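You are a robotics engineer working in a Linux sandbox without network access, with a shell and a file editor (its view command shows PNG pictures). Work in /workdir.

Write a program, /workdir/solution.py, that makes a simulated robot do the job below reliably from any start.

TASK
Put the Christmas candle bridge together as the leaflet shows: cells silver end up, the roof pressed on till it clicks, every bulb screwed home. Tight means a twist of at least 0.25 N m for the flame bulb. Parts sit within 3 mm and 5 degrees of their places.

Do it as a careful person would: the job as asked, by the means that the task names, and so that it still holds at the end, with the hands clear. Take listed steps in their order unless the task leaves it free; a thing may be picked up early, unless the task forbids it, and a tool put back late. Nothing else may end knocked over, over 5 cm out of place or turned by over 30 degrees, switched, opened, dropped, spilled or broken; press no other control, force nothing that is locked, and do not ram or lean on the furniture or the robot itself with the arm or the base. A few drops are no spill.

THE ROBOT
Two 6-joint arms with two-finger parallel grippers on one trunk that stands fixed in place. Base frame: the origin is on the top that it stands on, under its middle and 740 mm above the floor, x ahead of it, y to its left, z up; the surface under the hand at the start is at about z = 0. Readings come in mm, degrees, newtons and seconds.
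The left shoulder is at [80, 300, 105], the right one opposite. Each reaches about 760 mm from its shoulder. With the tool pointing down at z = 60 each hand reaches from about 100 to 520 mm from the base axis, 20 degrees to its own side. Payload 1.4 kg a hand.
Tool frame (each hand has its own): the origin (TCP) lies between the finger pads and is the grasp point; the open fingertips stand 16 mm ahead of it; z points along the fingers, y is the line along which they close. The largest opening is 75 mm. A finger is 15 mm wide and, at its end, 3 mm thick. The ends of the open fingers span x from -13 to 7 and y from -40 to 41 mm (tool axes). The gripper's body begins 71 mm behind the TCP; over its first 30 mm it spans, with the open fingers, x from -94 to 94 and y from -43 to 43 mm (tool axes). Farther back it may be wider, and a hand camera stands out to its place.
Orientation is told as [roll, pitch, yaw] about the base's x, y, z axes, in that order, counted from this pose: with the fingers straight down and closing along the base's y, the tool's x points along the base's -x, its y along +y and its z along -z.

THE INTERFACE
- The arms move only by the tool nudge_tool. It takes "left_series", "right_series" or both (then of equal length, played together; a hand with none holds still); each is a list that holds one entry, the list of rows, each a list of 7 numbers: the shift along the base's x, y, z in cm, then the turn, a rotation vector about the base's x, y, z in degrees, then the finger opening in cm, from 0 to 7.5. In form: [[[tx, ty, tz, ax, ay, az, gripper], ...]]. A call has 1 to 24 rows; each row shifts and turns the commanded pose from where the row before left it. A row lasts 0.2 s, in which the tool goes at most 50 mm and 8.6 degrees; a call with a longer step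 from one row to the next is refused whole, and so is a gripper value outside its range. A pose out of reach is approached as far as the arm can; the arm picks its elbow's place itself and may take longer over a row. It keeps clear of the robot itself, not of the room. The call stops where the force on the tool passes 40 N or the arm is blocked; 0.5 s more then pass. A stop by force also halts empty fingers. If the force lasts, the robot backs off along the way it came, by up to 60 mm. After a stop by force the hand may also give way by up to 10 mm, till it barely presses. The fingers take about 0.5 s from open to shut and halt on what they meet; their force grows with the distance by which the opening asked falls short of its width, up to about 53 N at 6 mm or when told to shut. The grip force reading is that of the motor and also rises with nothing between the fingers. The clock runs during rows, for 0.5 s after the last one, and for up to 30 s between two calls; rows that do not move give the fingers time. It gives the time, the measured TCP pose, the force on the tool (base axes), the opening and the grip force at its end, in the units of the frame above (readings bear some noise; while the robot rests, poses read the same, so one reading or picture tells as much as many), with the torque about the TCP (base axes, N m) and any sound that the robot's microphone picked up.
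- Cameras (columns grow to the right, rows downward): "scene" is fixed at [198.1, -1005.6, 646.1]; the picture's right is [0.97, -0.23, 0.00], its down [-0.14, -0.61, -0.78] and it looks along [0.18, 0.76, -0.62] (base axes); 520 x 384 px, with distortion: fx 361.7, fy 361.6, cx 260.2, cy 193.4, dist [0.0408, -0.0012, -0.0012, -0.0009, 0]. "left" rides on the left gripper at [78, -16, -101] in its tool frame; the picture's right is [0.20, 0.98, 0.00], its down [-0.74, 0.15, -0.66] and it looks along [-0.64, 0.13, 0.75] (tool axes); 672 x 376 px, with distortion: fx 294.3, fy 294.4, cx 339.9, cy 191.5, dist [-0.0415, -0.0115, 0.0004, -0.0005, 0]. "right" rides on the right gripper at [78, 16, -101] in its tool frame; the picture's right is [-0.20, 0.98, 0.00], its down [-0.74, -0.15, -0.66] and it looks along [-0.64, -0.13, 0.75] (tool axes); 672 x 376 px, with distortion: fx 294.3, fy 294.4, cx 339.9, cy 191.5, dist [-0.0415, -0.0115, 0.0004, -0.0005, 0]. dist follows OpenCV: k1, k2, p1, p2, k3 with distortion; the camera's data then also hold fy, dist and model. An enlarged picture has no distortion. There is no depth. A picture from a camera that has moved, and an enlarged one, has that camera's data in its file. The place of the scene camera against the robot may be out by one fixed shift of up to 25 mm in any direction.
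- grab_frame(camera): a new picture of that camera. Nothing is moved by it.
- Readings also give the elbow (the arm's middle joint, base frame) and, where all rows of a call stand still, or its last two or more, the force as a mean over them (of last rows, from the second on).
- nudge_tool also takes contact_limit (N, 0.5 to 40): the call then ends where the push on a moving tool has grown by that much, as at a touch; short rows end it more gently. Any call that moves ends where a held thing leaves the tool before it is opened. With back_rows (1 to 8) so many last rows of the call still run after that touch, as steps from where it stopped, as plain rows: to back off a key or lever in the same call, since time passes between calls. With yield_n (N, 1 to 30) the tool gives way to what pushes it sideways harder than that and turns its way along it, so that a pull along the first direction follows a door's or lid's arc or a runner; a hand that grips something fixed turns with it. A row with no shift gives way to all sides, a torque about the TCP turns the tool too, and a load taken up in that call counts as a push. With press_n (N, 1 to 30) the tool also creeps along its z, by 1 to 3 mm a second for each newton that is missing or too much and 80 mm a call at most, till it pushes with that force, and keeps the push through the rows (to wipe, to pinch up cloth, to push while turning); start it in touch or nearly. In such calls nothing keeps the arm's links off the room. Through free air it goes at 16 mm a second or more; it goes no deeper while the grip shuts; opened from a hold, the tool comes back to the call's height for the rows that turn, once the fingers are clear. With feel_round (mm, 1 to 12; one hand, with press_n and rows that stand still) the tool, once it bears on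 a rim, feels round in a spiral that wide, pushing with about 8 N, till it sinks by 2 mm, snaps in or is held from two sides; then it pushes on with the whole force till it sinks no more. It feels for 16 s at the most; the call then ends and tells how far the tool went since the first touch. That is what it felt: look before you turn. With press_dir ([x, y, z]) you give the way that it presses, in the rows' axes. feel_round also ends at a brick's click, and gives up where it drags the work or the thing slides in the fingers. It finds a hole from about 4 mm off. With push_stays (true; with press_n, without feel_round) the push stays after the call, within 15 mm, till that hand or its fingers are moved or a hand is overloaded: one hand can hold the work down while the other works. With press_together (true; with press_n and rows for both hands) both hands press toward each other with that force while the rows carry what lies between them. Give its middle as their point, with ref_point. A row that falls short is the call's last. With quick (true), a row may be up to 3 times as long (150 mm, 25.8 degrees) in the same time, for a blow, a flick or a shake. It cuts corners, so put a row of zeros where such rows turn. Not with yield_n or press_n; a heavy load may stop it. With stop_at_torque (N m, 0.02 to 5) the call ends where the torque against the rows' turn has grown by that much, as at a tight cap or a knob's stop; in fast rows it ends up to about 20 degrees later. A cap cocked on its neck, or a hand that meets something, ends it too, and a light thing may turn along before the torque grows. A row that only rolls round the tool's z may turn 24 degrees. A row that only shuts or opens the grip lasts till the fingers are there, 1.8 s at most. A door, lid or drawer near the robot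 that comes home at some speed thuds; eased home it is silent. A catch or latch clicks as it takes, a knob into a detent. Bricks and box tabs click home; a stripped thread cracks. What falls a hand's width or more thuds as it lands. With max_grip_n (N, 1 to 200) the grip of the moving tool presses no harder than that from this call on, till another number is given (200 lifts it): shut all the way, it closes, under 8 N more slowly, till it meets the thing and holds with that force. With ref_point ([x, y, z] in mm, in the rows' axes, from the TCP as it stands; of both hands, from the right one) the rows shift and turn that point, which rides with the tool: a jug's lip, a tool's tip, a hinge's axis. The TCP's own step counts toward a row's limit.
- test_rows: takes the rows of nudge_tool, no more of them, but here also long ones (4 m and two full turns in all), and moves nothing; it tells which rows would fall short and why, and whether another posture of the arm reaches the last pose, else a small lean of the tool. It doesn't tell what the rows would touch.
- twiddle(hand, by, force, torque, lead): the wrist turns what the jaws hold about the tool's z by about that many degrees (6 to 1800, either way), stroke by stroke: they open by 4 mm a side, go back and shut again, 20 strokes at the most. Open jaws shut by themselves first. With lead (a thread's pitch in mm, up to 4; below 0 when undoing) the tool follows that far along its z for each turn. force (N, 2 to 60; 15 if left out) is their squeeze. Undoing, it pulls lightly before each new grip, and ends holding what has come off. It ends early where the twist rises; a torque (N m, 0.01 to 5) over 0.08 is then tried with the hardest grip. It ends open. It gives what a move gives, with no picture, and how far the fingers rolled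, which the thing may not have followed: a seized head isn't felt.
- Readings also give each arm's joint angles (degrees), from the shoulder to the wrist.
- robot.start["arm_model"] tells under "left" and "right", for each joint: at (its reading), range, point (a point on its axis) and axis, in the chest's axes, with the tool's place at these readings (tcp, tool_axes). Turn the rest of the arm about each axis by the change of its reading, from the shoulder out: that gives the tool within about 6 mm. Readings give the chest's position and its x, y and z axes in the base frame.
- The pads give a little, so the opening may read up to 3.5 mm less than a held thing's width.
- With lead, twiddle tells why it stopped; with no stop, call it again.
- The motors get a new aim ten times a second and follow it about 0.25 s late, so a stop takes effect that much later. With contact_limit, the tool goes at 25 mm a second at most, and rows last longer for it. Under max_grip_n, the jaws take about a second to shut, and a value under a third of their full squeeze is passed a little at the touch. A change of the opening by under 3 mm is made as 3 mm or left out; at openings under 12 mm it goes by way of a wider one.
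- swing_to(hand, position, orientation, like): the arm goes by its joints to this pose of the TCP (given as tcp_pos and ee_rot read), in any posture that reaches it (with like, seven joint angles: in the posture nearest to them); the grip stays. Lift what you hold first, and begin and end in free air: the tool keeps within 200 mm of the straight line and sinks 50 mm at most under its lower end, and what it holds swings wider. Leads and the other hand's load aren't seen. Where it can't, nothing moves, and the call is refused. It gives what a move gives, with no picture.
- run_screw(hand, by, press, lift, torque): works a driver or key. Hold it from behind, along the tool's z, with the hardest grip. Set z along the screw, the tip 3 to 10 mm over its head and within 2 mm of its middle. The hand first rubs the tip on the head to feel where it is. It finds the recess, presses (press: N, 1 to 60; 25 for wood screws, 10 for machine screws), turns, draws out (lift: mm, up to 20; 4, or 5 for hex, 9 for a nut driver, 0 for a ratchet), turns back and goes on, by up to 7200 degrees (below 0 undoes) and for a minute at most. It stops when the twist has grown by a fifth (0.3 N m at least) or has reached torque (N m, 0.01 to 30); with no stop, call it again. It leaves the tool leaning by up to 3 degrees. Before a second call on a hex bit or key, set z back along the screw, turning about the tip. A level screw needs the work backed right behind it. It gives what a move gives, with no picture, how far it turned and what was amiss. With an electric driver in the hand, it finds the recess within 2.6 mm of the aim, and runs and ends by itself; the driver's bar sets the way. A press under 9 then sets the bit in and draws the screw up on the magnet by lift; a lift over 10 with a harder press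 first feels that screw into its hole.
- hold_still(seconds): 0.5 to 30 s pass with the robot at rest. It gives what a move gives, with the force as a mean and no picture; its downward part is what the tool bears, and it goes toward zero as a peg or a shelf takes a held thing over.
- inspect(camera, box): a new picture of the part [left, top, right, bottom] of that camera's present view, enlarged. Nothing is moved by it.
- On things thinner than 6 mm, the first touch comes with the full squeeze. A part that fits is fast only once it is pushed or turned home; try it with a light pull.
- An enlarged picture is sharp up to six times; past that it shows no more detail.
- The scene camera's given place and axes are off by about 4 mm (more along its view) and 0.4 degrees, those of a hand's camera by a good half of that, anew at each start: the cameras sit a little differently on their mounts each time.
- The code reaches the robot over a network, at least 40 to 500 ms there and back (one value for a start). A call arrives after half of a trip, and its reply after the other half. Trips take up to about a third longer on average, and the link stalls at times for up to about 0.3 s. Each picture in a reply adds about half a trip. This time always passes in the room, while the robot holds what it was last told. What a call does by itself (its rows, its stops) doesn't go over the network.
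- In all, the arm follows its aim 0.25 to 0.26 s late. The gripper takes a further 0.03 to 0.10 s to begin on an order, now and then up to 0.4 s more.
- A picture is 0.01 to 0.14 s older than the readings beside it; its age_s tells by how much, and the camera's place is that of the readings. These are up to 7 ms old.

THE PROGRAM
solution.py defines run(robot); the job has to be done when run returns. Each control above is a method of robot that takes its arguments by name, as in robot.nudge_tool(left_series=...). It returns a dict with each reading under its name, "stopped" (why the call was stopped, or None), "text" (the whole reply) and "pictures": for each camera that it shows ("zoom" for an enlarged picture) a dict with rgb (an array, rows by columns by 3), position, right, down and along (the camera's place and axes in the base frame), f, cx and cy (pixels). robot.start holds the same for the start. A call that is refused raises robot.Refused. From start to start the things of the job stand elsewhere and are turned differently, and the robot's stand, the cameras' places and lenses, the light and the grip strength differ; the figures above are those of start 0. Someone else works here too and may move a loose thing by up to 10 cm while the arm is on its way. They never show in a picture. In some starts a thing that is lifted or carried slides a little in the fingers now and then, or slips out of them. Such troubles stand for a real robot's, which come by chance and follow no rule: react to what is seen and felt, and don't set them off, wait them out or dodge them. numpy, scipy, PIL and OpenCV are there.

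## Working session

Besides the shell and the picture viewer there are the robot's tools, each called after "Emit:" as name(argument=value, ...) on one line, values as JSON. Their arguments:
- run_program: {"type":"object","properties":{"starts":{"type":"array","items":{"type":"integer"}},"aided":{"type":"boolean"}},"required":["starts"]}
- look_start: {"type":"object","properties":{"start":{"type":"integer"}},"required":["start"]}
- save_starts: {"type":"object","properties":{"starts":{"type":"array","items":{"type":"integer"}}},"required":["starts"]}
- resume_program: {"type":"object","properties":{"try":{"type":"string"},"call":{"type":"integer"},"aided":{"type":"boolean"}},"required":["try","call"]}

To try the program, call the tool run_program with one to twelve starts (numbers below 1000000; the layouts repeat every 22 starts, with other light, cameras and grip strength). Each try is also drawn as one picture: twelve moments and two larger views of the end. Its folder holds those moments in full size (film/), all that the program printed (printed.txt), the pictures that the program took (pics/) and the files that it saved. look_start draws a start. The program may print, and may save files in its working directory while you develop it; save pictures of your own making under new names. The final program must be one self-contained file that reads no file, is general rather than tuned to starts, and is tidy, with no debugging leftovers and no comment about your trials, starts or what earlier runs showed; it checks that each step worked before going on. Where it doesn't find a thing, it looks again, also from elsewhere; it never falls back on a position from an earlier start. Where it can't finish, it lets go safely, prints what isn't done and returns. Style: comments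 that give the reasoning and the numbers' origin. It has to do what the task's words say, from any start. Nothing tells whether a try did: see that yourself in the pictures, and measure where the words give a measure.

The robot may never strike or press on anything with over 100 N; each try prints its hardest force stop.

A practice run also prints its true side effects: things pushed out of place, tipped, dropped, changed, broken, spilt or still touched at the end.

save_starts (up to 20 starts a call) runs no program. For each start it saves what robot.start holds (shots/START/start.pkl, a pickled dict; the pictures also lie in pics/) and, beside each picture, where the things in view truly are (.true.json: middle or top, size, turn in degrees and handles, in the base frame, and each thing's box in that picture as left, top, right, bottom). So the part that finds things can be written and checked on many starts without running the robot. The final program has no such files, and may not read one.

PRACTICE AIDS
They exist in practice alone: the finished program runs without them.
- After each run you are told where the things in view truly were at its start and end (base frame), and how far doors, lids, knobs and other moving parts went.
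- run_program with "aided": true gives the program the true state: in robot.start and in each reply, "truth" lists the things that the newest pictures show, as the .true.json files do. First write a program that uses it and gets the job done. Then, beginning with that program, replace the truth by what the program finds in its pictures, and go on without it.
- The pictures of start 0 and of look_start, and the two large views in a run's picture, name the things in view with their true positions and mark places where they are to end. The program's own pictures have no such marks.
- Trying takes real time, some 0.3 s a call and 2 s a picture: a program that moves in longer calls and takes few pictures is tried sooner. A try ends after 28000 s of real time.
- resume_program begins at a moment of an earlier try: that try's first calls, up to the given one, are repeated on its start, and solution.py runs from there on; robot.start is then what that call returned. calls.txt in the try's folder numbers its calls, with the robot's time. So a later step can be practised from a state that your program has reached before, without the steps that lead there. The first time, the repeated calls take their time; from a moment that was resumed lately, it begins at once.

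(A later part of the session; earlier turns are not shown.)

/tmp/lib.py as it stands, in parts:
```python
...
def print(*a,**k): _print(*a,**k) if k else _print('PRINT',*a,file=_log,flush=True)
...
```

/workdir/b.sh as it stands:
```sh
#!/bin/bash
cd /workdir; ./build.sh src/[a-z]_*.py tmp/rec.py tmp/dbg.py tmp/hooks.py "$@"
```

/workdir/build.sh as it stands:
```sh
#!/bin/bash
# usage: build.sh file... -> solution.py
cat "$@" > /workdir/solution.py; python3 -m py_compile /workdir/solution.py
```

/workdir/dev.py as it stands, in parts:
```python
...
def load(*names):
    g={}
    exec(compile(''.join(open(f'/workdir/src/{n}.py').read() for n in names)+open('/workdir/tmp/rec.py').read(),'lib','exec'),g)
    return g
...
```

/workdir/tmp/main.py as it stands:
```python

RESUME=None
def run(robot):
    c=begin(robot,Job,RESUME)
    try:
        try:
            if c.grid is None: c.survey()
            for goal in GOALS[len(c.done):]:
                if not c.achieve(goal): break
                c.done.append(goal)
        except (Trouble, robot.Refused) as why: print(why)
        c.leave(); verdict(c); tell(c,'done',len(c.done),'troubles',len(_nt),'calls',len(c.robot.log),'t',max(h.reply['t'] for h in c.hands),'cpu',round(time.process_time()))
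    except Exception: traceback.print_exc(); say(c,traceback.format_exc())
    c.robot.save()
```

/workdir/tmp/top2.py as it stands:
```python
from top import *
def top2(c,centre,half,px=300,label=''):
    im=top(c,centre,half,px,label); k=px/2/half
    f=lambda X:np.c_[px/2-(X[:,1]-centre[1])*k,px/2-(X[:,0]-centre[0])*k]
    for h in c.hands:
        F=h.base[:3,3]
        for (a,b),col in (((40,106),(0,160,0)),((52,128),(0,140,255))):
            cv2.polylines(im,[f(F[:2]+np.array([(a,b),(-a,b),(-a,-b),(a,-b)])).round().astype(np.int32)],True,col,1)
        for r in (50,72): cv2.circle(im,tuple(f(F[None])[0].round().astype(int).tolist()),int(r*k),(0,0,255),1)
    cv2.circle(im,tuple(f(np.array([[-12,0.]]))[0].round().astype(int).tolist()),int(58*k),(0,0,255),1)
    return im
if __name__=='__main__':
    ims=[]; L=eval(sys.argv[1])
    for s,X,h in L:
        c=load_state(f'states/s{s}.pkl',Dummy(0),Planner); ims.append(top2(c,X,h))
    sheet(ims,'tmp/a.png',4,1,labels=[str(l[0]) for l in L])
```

```bash
cd /workdir && cat tmp/l20.py && cat tmp/dry3.py
```

```text
from top2 import *
c=load_state('states/s20.pkl',Dummy(0),Planner)
for t in c.things: print(t.kind.name,apply(t.T,t.kind.centre).round(),t.T[:3,2].round(2), round(yaw_of(t.T)/DEG))
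print('leaflet',c.leaflet.T[:3,3].round(),yaw_of(c.leaflet.T)/DEG,[h.foot for h in c.hands])
sheet([top2(c,(400,0),600,700),top2(c,(660,-300),200,700)],'tmp/a.png',2,1)
# dry run of the dev program from a saved survey, with perception stubbed: ./py tmp/dry3.py STATE
from rp import *
from dry import Dummy
g=prog('tmp/main.py'); globals().update({k:v for k,v in g.items() if k[0]!='_'})
class D2(Dummy):
    tw=0
    def hold_still(s,**k): return s.r
    def nudge_tool(s,**k):
        h=[h for h in c.hands if h.hand+'_series' in k][0]; rows=np.array(k[h.hand+'_series'][0]); tw=h.opening==0 and h.load is None and np.abs(rows[:,5]).sum()>15 and h.reading('finger_gap')>5
        if 'press_n' in k and not tw:
            d=0.5 if not(h.load and getattr(c,'goal',None)) else min(c.offset(h,c.goal)[2,3],len(rows)*k['press_n']/3)
            s.T[h.hand]=shifted(s.T[h.hand],np.array(k['press_dir'])*d)
        r=super().nudge_tool(**k); r['t']=1; r['heard']='snap' if 'press_n' in k and not tw else ''
        if not r['heard']: del r['heard']
        s.tw+=tw; r[h.hand+'_ft_torque']=[0,0,0.6*(tw and s.tw%5==0)]
        if h.opening==0 and getattr(c,'w',0): r[h.hand+'_finger_gap']=c.w
        return r
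R=D2(int(sys.argv[1])); rec=Recorder(R); rec.first=0; c=load_state(f'/workdir/states/s{sys.argv[1]}.pkl',rec,Job); g['_C'][:]=[c]; c.parts={}; c.done=[]; c.wanted=None; c.dead_ends=0
for h in c.hands: h.adrift=False; h.heard=''; h.note_picture=lambda p:None; h.mount=np.eye(4); h.aim=R.T[h.hand]=h.forward(h.q); h.motors=h.q; h.reply=R.r
c.fits={k.name:'' for k in PARTS+(BRIDGE,)}; c.pic=None; c.watched=True
Crew.look=lambda c,h:list(c.things); Crew.enlarged=lambda *a:None; Handler.peer=lambda *a:True; Handler.watch=lambda *a:True; Fitter.view=lambda *a:True; Fitter.examine=lambda *a:np.eye(4); Handler.holds=lambda *a:True
t0=Handler.take
def tk(c,hand,t,hold,*a): c.w=hold.width; t0(c,hand,t,hold,*a)
Handler.take=tk; g['snapshot']=lambda *a:None; g['checkpoint']=lambda c:None; g['begin']=lambda *a:c; rec.save=lambda **k:None
if len(sys.argv)>2: exec(sys.argv[2])
t=time.time(); g['run'](R); print(R.n,'calls',time.time()-t)
```

```bash
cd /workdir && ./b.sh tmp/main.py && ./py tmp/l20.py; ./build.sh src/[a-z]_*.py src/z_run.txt
```

```text
bridge [ 406. -223.   78.] [0. 0. 1.] 46
cell [ 163. -344.   25.] [ 0. -0.  1.] 0
bulb [ 725. -392.   11.] [-0.89  0.46  0.  ] 118
bulb [ 539. -400.   11.] [-0.85  0.53  0.  ] 135
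sleeve [104. -40.  31.] [-0.  0.  1.] 0
dish [ 207. -271.    5.] [-0. -0.  1.] 0
peg strip [168.  28.  17.] [ 0. -0.  1.] 46
bulb strip [ 633. -399.    9.] [-0. -0.  1.] 40
sleeve [ 103. -187.   31.] [-0.  0.  1.] 0
sleeve [  10. -134.   31.] [ 0. -0.  1.] 0
bulb [ 703. -590.   10.] [-0.94 -0.34  0.  ] -95
dish [ 728. -511.   10.] [-0.01  0.01  1.  ] 0
dish [128. 221.   6.] [ 0. -0.  1.] 0
dish [305. 182.   6.] [-0. -0.  1.] 0
bulb [ 638. -354.   10.] [-0.69  0.72  0.  ] 116
sleeve [-50.  62.  31.] [ 0. -0.  1.] 0
sleeve [  9. 106.  31.] [ 0. -0.  1.] 0
dish [ 320. -295.    6.] [-0. -0.  1.] 0
bulb [ 354. -333.   10.] [ 0.5  -0.87  0.  ] -66
dish [ 136. -123.    6.] [-0. -0.  1.] 0
cell block [ 450. -435.   11.] [-0. -0.  1.] 46
cell [ 388. -486.   24.] [-0. -0.  1.] 0
roof [ 572. -595.   20.] [ 0.02 -0.02  1.  ] 17
leaflet [ 730. -338.   -0.] 47.55983679141001 [array([ 60., 300., 105.]), array([  60., -300.,  105.])]
```

View /workdir/tmp/a.png

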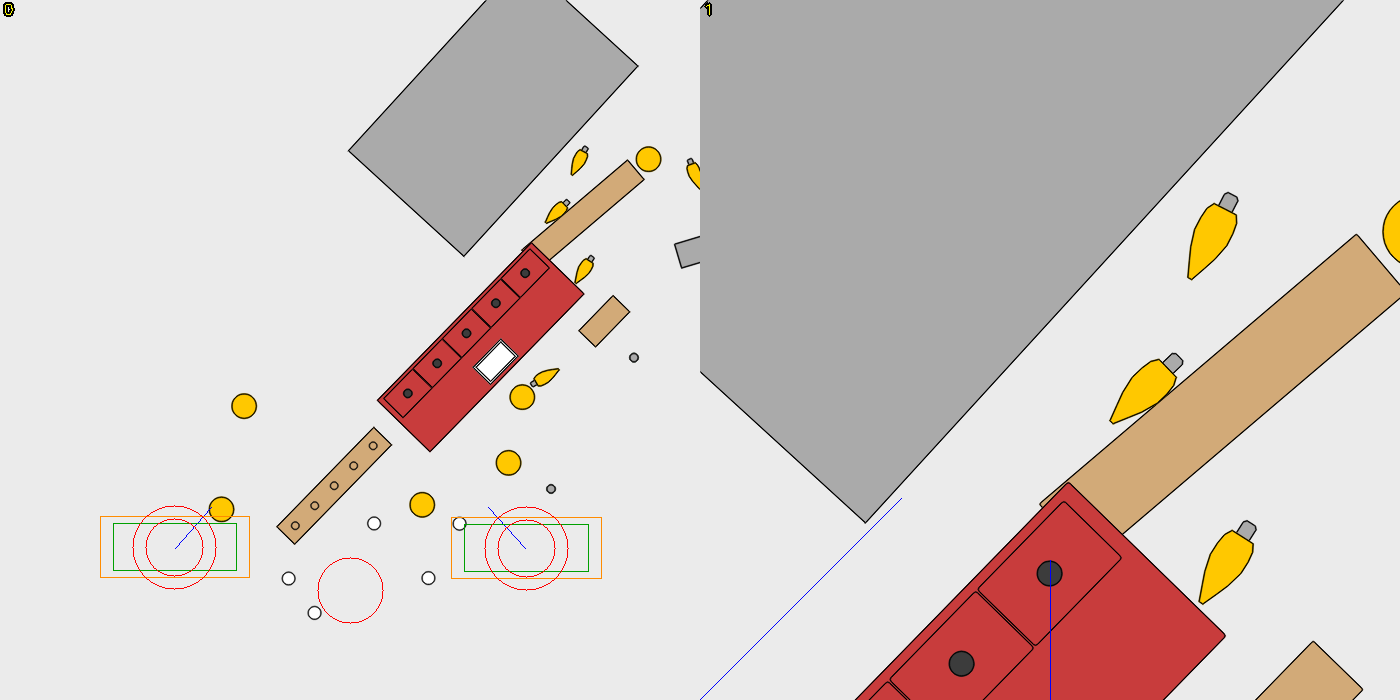

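```bash
cd /workdir && cat src/f_move.py && cat src/d_belief.py | sed -n 1,75p
```

```text
# ---------------------------------------------------------------- moving an arm

class Trouble(Exception):
    """A step did not work; the job looks at where things are now and goes on from there."""


class Hand(Arm):
    """An arm that moves. Its angles q are those of the links: the motors' readings with the gears' play taken out."""
    # Both measured by stepping each joint to and fro: a motor stays this far behind its aim, and a link behind its motor.
    STICK = np.radians([0.04, 0.2, 0.17, 0.39, 0.35, 0.35])
    PLAY = np.radians([0.13, 0.13, 0.13, 0.09, 0.09, 0.1])

    def __init__(self, robot, hand, belief):
        super().__init__(robot.start, hand)
        self.robot, self.belief, self.reply = robot, belief, robot.start
        belief.add(self, np.diag(self.DOUBT ** 2))
        self.aim, self.motors, self.flank = read_pose(robot.start, hand), self.q, np.zeros(6)
        self.opening, self.load, self.parking, self.heard = 75.0, None, None, ""
        self.adrift = self.barred = False
        self.first_picture = Picture(robot.start["pictures"][hand])
        self.mount = pose((78.2, 16.2 * self.sign, -100.6), self.camera[:3, :3])  # as the pictures' data have it
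        self.bias = (self.aim @ self.mount - self.first_picture.given)[:3, 3]

    def reading(self, name):
        return np.array(self.reply[f"{self.hand}_{name}"], float)

    def lens(self, pic=None, opening=None):
        """A picture told where it was taken from and where the fingers are in it; or a stand-in, to see what one would show."""
        pic = pic or self.first_picture
        pic.T = self.eye()
        own = fingers(self.reading("finger_gap") if opening is None else opening) + CARRIAGE
        pic.covered = pic.grown(pic.paint(pic.blank(), own, self.tool()), 2)
        return pic

    def play(self, q, flank):
        """A link lags the way its motor last went, unless its weight holds it against one flank."""
        return self.PLAY * np.clip(self.terms(q)[3] / 0.15 - flank, -1, 1)

    def send(self, aims, still=2, **options):
        """Play one row for each aim, then rows at rest. Returns why the arm stopped, or None."""
        steps = [gap(A, B) for A, B in zip([self.aim] + aims, aims)] + [np.zeros(6)] * still
        rows = [[*(s[:3] / 10), *np.degrees(s[3:]), float(self.opening) / 10] for s in steps]
        for i in range(0, len(rows), 24):
            self.reply = self.robot.nudge_tool(**{self.hand + "_series": [rows[i:i + 24]]}, **options)
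            stop = self.note(aims[i:i + 24])
            if stop:
                return stop
        return None

    def note(self, aims):
        """Take in the reply to a move. After a stop, or a row that fell short, the next rows count from where the tool is."""
        self.heard += str(self.reply.get("heard") or "")
        stop = self.reply["stopped"] or ("out of reach" if "out of reach" in self.reply["text"] else None)
        self.barred = "robot's body" in self.reply["text"]
        if stop:
            self.reply = self.robot.hold_still(seconds=0.7)  # such a reply comes while the arm still moves
            aims, self.aim, self.adrift = [], read_pose(self.reply, self.hand), True
        motors = self.inverse(read_pose(self.reply, self.hand))
        way = [motors]
        if aims:
            self.aim = aims[-1]
            way = self.inverse(np.array(aims))
            way = way + (motors - way[-1]) * np.linspace(0, 1, len(way) + 1)[1:, None]
        for q in way:
            self.flank = np.clip(self.flank + (q - self.motors) / self.PLAY, -1, 1)
            self.motors = q
        self.belief.arrive(self, motors + self.play(motors, self.flank))
        return stop

    def note_picture(self, pic):
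        """Now and then an arm creeps on by a millimetre or two after its move; a picture tells the readings of its own moment."""
        self.motors = self.inverse(shifted(pic.given, self.bias) @ inv(self.mount))
        self.belief.arrive(self, self.motors + self.play(self.motors, self.flank))

    def aims_for(self, Q):
        """The poses to command so that the links pass through Q: each joint is led by what friction and play take."""
        lead = np.clip((self.inverse(self.aim) - self.motors) / self.STICK, -1, 1)
        flank, last, aims = self.flank, self.q, []
        for q in Q:
            lead = np.clip(lead + (q - last) / (0.15 * DEG), -1, 1)
            flank = np.clip(flank + (q - last) / (0.15 * DEG), -1, 1)
            aims.append(self.forward(np.clip(q - self.play(q, flank) + lead * self.STICK, *self.limits.T)))
            last = q
        return aims

    def follow(self, Q, speed=45.0, still=2, **options):
        """Go along the postures Q at `speed` mm a row at most, easing in and out of the corners. This ends within about 2 mm."""
        way = np.vstack([self.q, Q])
        way = way[np.r_[True, length(np.diff(way, axis=0)) > 1e-6]]
        if len(way) < 2:
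            return None
        at = np.r_[0, np.cumsum(length(np.diff(way, axis=0)))]
        heads = unit(np.diff(way, axis=0) * LEVERS)
        corners = at[np.r_[True, (heads[1:] * heads[:-1]).sum(1) < 0.94, True]]
        fine = np.linspace(0, at[-1], int(at[-1] / 4) + 3)
        T = self.forward(np.array([np.interp(fine, at, x) for x in way.T]).T)
        shift = np.linalg.norm(np.diff(T[:, :3, 3], axis=0), axis=1)
        turn = np.linalg.norm(np.diff(T[:, :3, :3], axis=0), axis=(1, 2)) / math.sqrt(2)
        eased = np.sqrt(15 ** 2 + 50 * np.abs(fine[1:, None] - corners).min(1))
        # A row may be 50 mm and 8.6 degrees; the rest is left for the lead against friction.
        rows = np.r_[0, np.cumsum(np.max([shift / min(speed, 42), turn / (6.5 * DEG), np.diff(fine) / eased], 0))]
        marks = np.interp(np.linspace(0, rows[-1], math.ceil(rows[-1]) + 1)[1:], rows, fine)
        aims = self.aims_for(np.array([np.interp(marks, at, x) for x in way.T]).T)
        stop = self.send(in_short_steps(self.aim, aims), still, **options)
        if still and not stop:
            # The robot does not tell where a press left its aim; where a free move ends shows it.
            astray = gap(T[-1], self.forward(self.q))
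            if norm(astray[:3]) > (20 if self.adrift else 7) or norm(astray[3:]) > 3 * DEG:
                self.aim, self.adrift = moved(self.aim, astray), True
                return "it ended far from its aim"
            self.aim, self.adrift = shifted(self.aim, astray[:3] * (1.0 if self.adrift else 0.25)), False
        return stop

    def line(self, start, goal, step=6.0):
        """The postures along a straight way of the tool, without its beginning."""
        move = gap(start, goal)
        count = math.ceil(max(norm(move[:3]) / step, norm(move[3:]) / (3 * DEG), 1))
        return self.solve(np.array([moved(start, move * s) for s in np.arange(1, count + 1) / count]))

    def turn_joints(self, dq):
        """Add a small turn of the joints to the aim as it is. Calls that may yield run more smoothly, and scatter half as much."""
        T = self.forward(np.linspace(self.motors, self.motors + dq, int(length(dq) / 5) + 2))
        stop = self.send([moved(self.aim, gap(T[0], row)) for row in T[1:]], yield_n=30)
        if stop:
            raise Trouble(f"the {self.hand} hand was stopped: {stop}")

    def shift(self, X, d):
        """Shift the point X, which rides with the tool, by d. The wrist rests: it sticks for 3 mm whenever it turns back."""
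        _, points, axes = self.links(self.q)
        self.turn_joints(np.r_[np.linalg.solve(cross(axes[:3], X - points[:3]).T, d), 0, 0, 0])

    def settle(self, goal, within):
        """Shift until the point between the pads is where the goal puts it, or the hand has met something just short of there."""
        free = max(self.reading("ft_force")[2], 0)
        for k in range(7):
            miss = goal[:3, 3] - self.tool()[:3, 3]
            if norm(miss) < within + 0.2 * k or norm(miss) > 15 or k == 6 or self.reading("ft_force")[2] > free + 6:
                break
            self.shift(self.tool()[:3, 3], miss)
        if norm(miss) > 3.5:
            raise Trouble(f"the {self.hand} hand does not get to its place")

    def swing(self, T, height):
        """The shoulder's turn that lifts the pose T by this height, and where that leaves it.

        The work is about level with the shoulder, so this is nearly straight up, and no other joint's sticking bends the way."""
        _, points, axes = self.links(self.q)
        turn = height / cross(axes[1], T[:3, 3] - points[1])[2]
        return turn * np.eye(6)[1], turned(T, axes[1] * turn, points[1])

    def downward(self):
        """Straight down, as the readings have it."""
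        return (self.forward(self.q)[:3, :3] @ self.tool()[:3, :3].T @ -EZ).tolist()

    def press(self, force, rows=4):
        """Creep down, by about a third of a millimetre for each row and newton, until the tool pushes with this force."""
        way, before = np.array(self.downward()), read_pose(self.reply, self.hand)
        self.reply = self.robot.nudge_tool(**{self.hand + "_series": [[[0] * 6 + [self.opening / 10]] * rows]},
                                           press_n=force, press_dir=way.tolist())
        went = gap(before, read_pose(self.reply, self.hand))[:3] @ way
        self.note([shifted(self.aim, way * (went + force / 4 * (not self.adrift)))])
        self.adrift = True
        return went

    def lean_on(self, depth):
        """Put the aim so much lower: the soft arm then pushes on what it holds with about a newton for each millimetre."""
        self.send([shifted(self.aim, depth * np.array(self.downward()))], 0)

    def twist(self, X, turn):
        """Turn about the upright through X. Returns the torque against the turn."""
        start = self.tool()
        shares = np.linspace(0, 1, math.ceil(abs(turn) / (7 * DEG)) + 1)
        T = self.forward(self.solve(np.array([turned(start, EZ * turn * s, X) for s in shares])))
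        if np.isnan(T).any():
            raise Trouble("the turn is out of reach")
        stop = self.send([moved(self.aim, gap(T[0], row)) for row in T[1:]])
        if stop:
            raise Trouble(f"the {self.hand} hand was stopped: {stop}")
        return -np.sign(turn) * self.reading("ft_torque")[2]

    def set_opening(self, opening, force=200, rows=3):
        self.opening = opening
        self.send([], rows, max_grip_n=force)

    def balls(self, opening=None):
        """The hand and its load as balls in the tool's axes."""
        balls = hand_balls(self.sign, self.reading("finger_gap") if opening is None else opening)
        return balls if self.load is None else np.vstack([balls, self.load.kind.balls_at(self.load.grip)])

    def prisms(self, q):
        """This arm in the posture q, as an obstacle to the other."""
        eye, points, axes = self.links(q)
        links = [(pose(c), np.array([0, 0, 44.0]), 44.0) for c in arm_balls(points, axes)[0]]
        return links + [(eye @ self.tcp @ T, half, r) for T, half, r in (slab((-94, -62, -200), (100, 62, -50)),
                                                                       slab((-60, -50, -50), (30, 50, 30)))]


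def in_short_steps(start, aims):
    """The same aims, with more put between wherever a step would be too long for one row."""
    short = []
    for aim in aims:
        step = gap(start, aim)
        count = int(max(norm(step[:3]) / 49, norm(step[3:]) / (8.4 * DEG))) + 1
        short += [moved(start, step * k / count) for k in range(1, count)] + [aim]
        start = aim
    return short


# ---------------------------------------------------------------- what is known, and how well

class Arm(Chain):
    """An arm together with the errors of its readings, which are some millimetres and degrees.

    The errors are a pose of the foot, a pose of the camera on the wrist, and five terms for each joint: an offset,
    an eccentric encoder (sine, cosine), sag under the links' weight, and a rest that only holds nearby."""
    WEIGHTS = np.array([12.0, 10.0, 4.5, 3.5, 7.0])  # newtons; rough values do, since the sag per N m is learned
    NEARBY, NEARBY_RANGE = 0.08 * DEG, 10 * DEG
    DOUBT = np.r_[[12, 12, 8], np.radians(np.r_[[1.5] * 3, [1, 1, 1, 3, 3, 3], [0.25] * 12, [0, .1, .1, .5, .5, .5]]),
                  [NEARBY] * 6, [4, 4, 4], np.radians([1.5] * 3)]

    def __init__(self, start, hand):
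        super().__init__(start, hand)
        self.hand = hand
        self.base, self.slack = pose(self.foot), np.zeros((5, 6))
        self.camera = inv(read_pose(start, hand)) @ Picture(start["pictures"][hand]).given
        self.tcp = inv(self.camera)  # the point between the pads, as the camera sees it
        self.q = self.inverse(read_pose(start, hand))

    def terms(self, q):
        T, points, axes = self.frames(q)
        middles = np.concatenate([(points[..., 1:5, :] + points[..., 2:6, :]) / 2,
                                  points[..., 5:, :] + 70 * T[..., None, :3, 2]], -2)
        carried = np.triu(np.ones((6, 5)), -1) * self.WEIGHTS / 1000
        moments = carried @ middles - carried.sum(1)[:, None] * points
        torque = moments[..., 0] * axes[..., 1] - moments[..., 1] * axes[..., 0]
        return np.stack([np.ones_like(q), np.sin(q), np.cos(q), torque, np.ones_like(q)], -2)

    def links(self, q):
        """For joint readings q: the camera's true pose, and the joints' true points and axes."""
        T, points, axes = self.frames(q + (self.terms(q) * self.slack).sum(-2))
        B = self.base @ pose(-self.foot)
        return B @ T @ self.camera, apply(B, points), axes @ B[:3, :3].T

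    def eye(self, q=None):
        return self.links(self.q if q is None else q)[0]

    def tool(self, q=None):
        return self.eye(q) @ self.tcp

    def solve(self, T):
        """The joint readings at which the tool truly stands at T; NaN where it cannot."""
        true = self.inverse(pose(self.foot) @ inv(self.base) @ T @ inv(self.camera @ self.tcp), strict=True)
        q = true - self.slack[0]
        for _ in range(2):
            q = true - (self.terms(q) * self.slack).sum(-2)
        return q

    def leeway(self, q):
        """How far the nearest joint is from its limit; the elbow counts as stretched 12 degrees before it is."""
        low = np.maximum(self.limits[:, 0], np.radians([-180, -180, 26, -180, -180, -180]))
        return np.nan_to_num(np.minimum(q - low, self.limits[:, 1] - q).min(-1), nan=-9.0)

    def effect(self, X):
        """How each error term moves a thing at X that rides with the camera."""
        eye, points, axes = self.links(self.q)

        def about(directions, origins):
            return np.vstack([cross(directions, X - origins).T, directions.T])

        joints = about(axes, points)
        return np.hstack([np.eye(6)[:, :3], about(np.eye(3), self.base[:3, 3]), *(joints * t for t in self.terms(self.q)),
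                          np.vstack([eye[:3, :3], np.zeros((3, 3))]), about(eye[:3, :3].T, eye[:3, 3])])

    def amend(self, step):
        self.base = moved(self.base, step[:6])
        self.slack = self.slack + step[6:36].reshape(5, 6)
        self.camera = self.camera @ pose(step[36:39], rot(step[39:]))


class Thing:
    """Something on the table. `holder` is the arm that carries it, and `grip` its pose in that tool's axes."""
```

```bash
cd /workdir && ls shots/20/pics; python3 - <<'E'
import json,glob
seen={}
for f in glob.glob('shots/20/pics/*.true.json'):
    d=json.load(open(f))
    print(f)
    for t in (d if isinstance(d,list) else d.get('things',d)):
        print('  ',{k:v for k,v in t.items() if k!='box'})
E
grep -h "bulb" runs/0*_start42/printed.txt | head -3; ls runs | grep -E "start(20|42)$"
```

```text
000_left.json
000_left.png
000_left.true.json
000_right.json
000_right.png
000_right.true.json
000_scene.json
000_scene.png
000_scene.true.json
shots/20/pics/000_scene.true.json
   {'name': 'drip dish', 'centre': [135.0, 219.0, 6.0], 'size': [42.0, 40.0, 12.0], 'yaw': 105.0, 'tilt': 0, 'foot_top_z': [0.0, 12.0]}
   {'name': 'candle sleeve', 'centre': [13.0, -134.0, 31.0], 'size': [22.0, 22.0, 62.0], 'yaw': -47.0, 'tilt': 0, 'foot_top_z': [0.0, 62.0]}
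   {'name': 'drip dish', 'centre': [208.0, -275.0, 6.0], 'size': [42.0, 40.0, 12.0], 'yaw': -172.0, 'tilt': 0, 'foot_top_z': [0.0, 12.0]}
   {'name': 'drip dish', 'centre': [138.0, -125.0, 6.0], 'size': [42.0, 40.0, 12.0], 'yaw': -125.0, 'tilt': 0, 'foot_top_z': [0.0, 12.0]}
   {'name': 'candle sleeve', 'centre': [15.0, 105.0, 31.0], 'size': [22.0, 22.0, 62.0], 'yaw': 41.0, 'tilt': 0, 'foot_top_z': [0.0, 62.0]}
   {'name': 'drip dish', 'centre': [311.0, 178.0, 6.0], 'size': [42.0, 40.0, 12.0], 'yaw': -83.0, 'tilt': 0, 'foot_top_z': [0.0, 12.0]}
   {'name': 'candle sleeve', 'centre': [107.0, -42.0, 31.0], 'size': [22.0, 22.0, 62.0], 'yaw': 69.0, 'tilt': 0, 'foot_top_z': [0.0, 62.0]}
   {'name': 'drip dish', 'centre': [320.0, -300.0, 6.0], 'size': [42.0, 40.0, 12.0], 'yaw': 130.0, 'tilt': 0, 'foot_top_z': [0.0, 12.0]}
   {'name': 'candle sleeve', 'centre': [105.0, -189.0, 31.0], 'size': [22.0, 22.0, 62.0], 'yaw': 59.0, 'tilt': 0, 'foot_top_z': [0.0, 62.0]}
   {'name': 'green cell', 'centre': [163.0, -347.0, 25.0], 'size': [14.0, 14.0, 50.0], 'yaw': 126.0, 'tilt': 0, 'foot_top_z': [0.0, 50.0]}
   {'name': 'green cell', 'centre': [386.0, -492.0, 25.0], 'size': [14.0, 14.0, 50.0], 'yaw': 109.0, 'tilt': 0, 'foot_top_z': [0.0, 50.0]}
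   {'name': 'flame bulb', 'centre': [700.0, -601.0, 10.0], 'size': [21.0, 21.0, 54.0], 'yaw': -162.0, 'tilt': 90, 'foot_top_z': [0.0, 21.0]}
   {'name': 'flame bulb', 'centre': [538.0, -408.0, 10.0], 'size': [21.0, 21.0, 54.0], 'yaw': 147.0, 'tilt': 90, 'foot_top_z': [0.0, 21.0]}
   {'name': 'flame bulb', 'centre': [355.0, -339.0, 10.0], 'size': [21.0, 21.0, 54.0], 'yaw': -61.0, 'tilt': 90, 'foot_top_z': [0.0, 21.0]}
   {'name': 'flame bulb', 'centre': [725.0, -402.0, 10.0], 'size': [21.0, 21.0, 54.0], 'yaw': 152.0, 'tilt': 90, 'foot_top_z': [0.0, 21.0]}
   {'name': 'flame bulb', 'centre': [638.0, -363.0, 10.0], 'size': [21.0, 21.0, 54.0], 'yaw': 134.0, 'tilt': 90, 'foot_top_z': [0.0, 21.0]}
shots/20/pics/000_right.true.json
   {'name': 'drip dish', 'centre': [135.0, 219.0, 6.0], 'size': [42.0, 40.0, 12.0], 'yaw': 105.0, 'tilt': 0, 'foot_top_z': [0.0, 12.0]}
   {'name': 'candle sleeve', 'centre': [13.0, -134.0, 31.0], 'size': [22.0, 22.0, 62.0], 'yaw': -47.0, 'tilt': 0, 'foot_top_z': [0.0, 62.0]}
   {'name': 'drip dish', 'centre': [208.0, -275.0, 6.0], 'size': [42.0, 40.0, 12.0], 'yaw': -172.0, 'tilt': 0, 'foot_top_z': [0.0, 12.0]}
   {'name': 'drip dish', 'centre': [138.0, -125.0, 6.0], 'size': [42.0, 40.0, 12.0], 'yaw': -125.0, 'tilt': 0, 'foot_top_z': [0.0, 12.0]}
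   {'name': 'candle sleeve', 'centre': [15.0, 105.0, 31.0], 'size': [22.0, 22.0, 62.0], 'yaw': 41.0, 'tilt': 0, 'foot_top_z': [0.0, 62.0]}
   {'name': 'drip dish', 'centre': [311.0, 178.0, 6.0], 'size': [42.0, 40.0, 12.0], 'yaw': -83.0, 'tilt': 0, 'foot_top_z': [0.0, 12.0]}
   {'name': 'candle sleeve', 'centre': [107.0, -42.0, 31.0], 'size': [22.0, 22.0, 62.0], 'yaw': 69.0, 'tilt': 0, 'foot_top_z': [0.0, 62.0]}
   {'name': 'drip dish', 'centre': [320.0, -300.0, 6.0], 'size': [42.0, 40.0, 12.0], 'yaw': 130.0, 'tilt': 0, 'foot_top_z': [0.0, 12.0]}
   {'name': 'candle sleeve', 'centre': [105.0, -189.0, 31.0], 'size': [22.0, 22.0, 62.0], 'yaw': 59.0, 'tilt': 0, 'foot_top_z': [0.0, 62.0]}
   {'name': 'green cell', 'centre': [163.0, -347.0, 25.0], 'size': [14.0, 14.0, 50.0], 'yaw': 126.0, 'tilt': 0, 'foot_top_z': [0.0, 50.0]}
   {'name': 'green cell', 'centre': [386.0, -492.0, 25.0], 'size': [14.0, 14.0, 50.0], 'yaw': 109.0, 'tilt': 0, 'foot_top_z': [0.0, 50.0]}
   {'name': 'flame bulb', 'centre': [700.0, -601.0, 10.0], 'size': [21.0, 21.0, 54.0], 'yaw': -162.0, 'tilt': 90, 'foot_top_z': [0.0, 21.0]}
   {'name': 'flame bulb', 'centre': [538.0, -408.0, 10.0], 'size': [21.0, 21.0, 54.0], 'yaw': 147.0, 'tilt': 90, 'foot_top_z': [0.0, 21.0]}
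   {'name': 'flame bulb', 'centre': [355.0, -339.0, 10.0], 'size': [21.0, 21.0, 54.0], 'yaw': -61.0, 'tilt': 90, 'foot_top_z': [0.0, 21.0]}
   {'name': 'flame bulb', 'centre': [725.0, -402.0, 10.0], 'size': [21.0, 21.0, 54.0], 'yaw': 152.0, 'tilt': 90, 'foot_top_z': [0.0, 21.0]}
   {'name': 'flame bulb', 'centre': [638.0, -363.0, 10.0], 'size': [21.0, 21.0, 54.0], 'yaw': 134.0, 'tilt': 90, 'foot_top_z': [0.0, 21.0]}
shots/20/pics/000_left.true.json
   {'name': 'drip dish', 'centre': [135.0, 219.0, 6.0], 'size': [42.0, 40.0, 12.0], 'yaw': 105.0, 'tilt': 0, 'foot_top_z': [0.0, 12.0]}
   {'name': 'candle sleeve', 'centre': [13.0, -134.0, 31.0], 'size': [22.0, 22.0, 62.0], 'yaw': -47.0, 'tilt': 0, 'foot_top_z': [0.0, 62.0]}
   {'name': 'drip dish', 'centre': [208.0, -275.0, 6.0], 'size': [42.0, 40.0, 12.0], 'yaw': -172.0, 'tilt': 0, 'foot_top_z': [0.0, 12.0]}
   {'name': 'drip dish', 'centre': [138.0, -125.0, 6.0], 'size': [42.0, 40.0, 12.0], 'yaw': -125.0, 'tilt': 0, 'foot_top_z': [0.0, 12.0]}
   {'name': 'candle sleeve', 'centre': [15.0, 105.0, 31.0], 'size': [22.0, 22.0, 62.0], 'yaw': 41.0, 'tilt': 0, 'foot_top_z': [0.0, 62.0]}
   {'name': 'drip dish', 'centre': [311.0, 178.0, 6.0], 'size': [42.0, 40.0, 12.0], 'yaw': -83.0, 'tilt': 0, 'foot_top_z': [0.0, 12.0]}
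   {'name': 'candle sleeve', 'centre': [107.0, -42.0, 31.0], 'size': [22.0, 22.0, 62.0], 'yaw': 69.0, 'tilt': 0, 'foot_top_z': [0.0, 62.0]}
   {'name': 'drip dish', 'centre': [320.0, -300.0, 6.0], 'size': [42.0, 40.0, 12.0], 'yaw': 130.0, 'tilt': 0, 'foot_top_z': [0.0, 12.0]}
   {'name': 'candle sleeve', 'centre': [105.0, -189.0, 31.0], 'size': [22.0, 22.0, 62.0], 'yaw': 59.0, 'tilt': 0, 'foot_top_z': [0.0, 62.0]}
   {'name': 'green cell', 'centre': [163.0, -347.0, 25.0], 'size': [14.0, 14.0, 50.0], 'yaw': 126.0, 'tilt': 0, 'foot_top_z': [0.0, 50.0]}
   {'name': 'green cell', 'centre': [386.0, -492.0, 25.0], 'size': [14.0, 14.0, 50.0], 'yaw': 109.0, 'tilt': 0, 'foot_top_z': [0.0, 50.0]}
   {'name': 'flame bulb', 'centre': [700.0, -601.0, 10.0], 'size': [21.0, 21.0, 54.0], 'yaw': -162.0, 'tilt': 90, 'foot_top_z': [0.0, 21.0]}
   {'name': 'flame bulb', 'centre': [538.0, -408.0, 10.0], 'size': [21.0, 21.0, 54.0], 'yaw': 147.0, 'tilt': 90, 'foot_top_z': [0.0, 21.0]}
   {'name': 'flame bulb', 'centre': [355.0, -339.0, 10.0], 'size': [21.0, 21.0, 54.0], 'yaw': -61.0, 'tilt': 90, 'foot_top_z': [0.0, 21.0]}
   {'name': 'flame bulb', 'centre': [725.0, -402.0, 10.0], 'size': [21.0, 21.0, 54.0], 'yaw': 152.0, 'tilt': 90, 'foot_top_z': [0.0, 21.0]}
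   {'name': 'flame bulb', 'centre': [638.0, -363.0, 10.0], 'size': [21.0, 21.0, 54.0], 'yaw': 134.0, 'tilt': 90, 'foot_top_z': [0.0, 21.0]}
cell:2 roof:1 dish:5 sleeve:5 bulb:5 bulb strip:1 peg strip:1 cell block:1 calls 103
006_start20
008_start20
012_start20
013_start20
014_start20
028_start42
```

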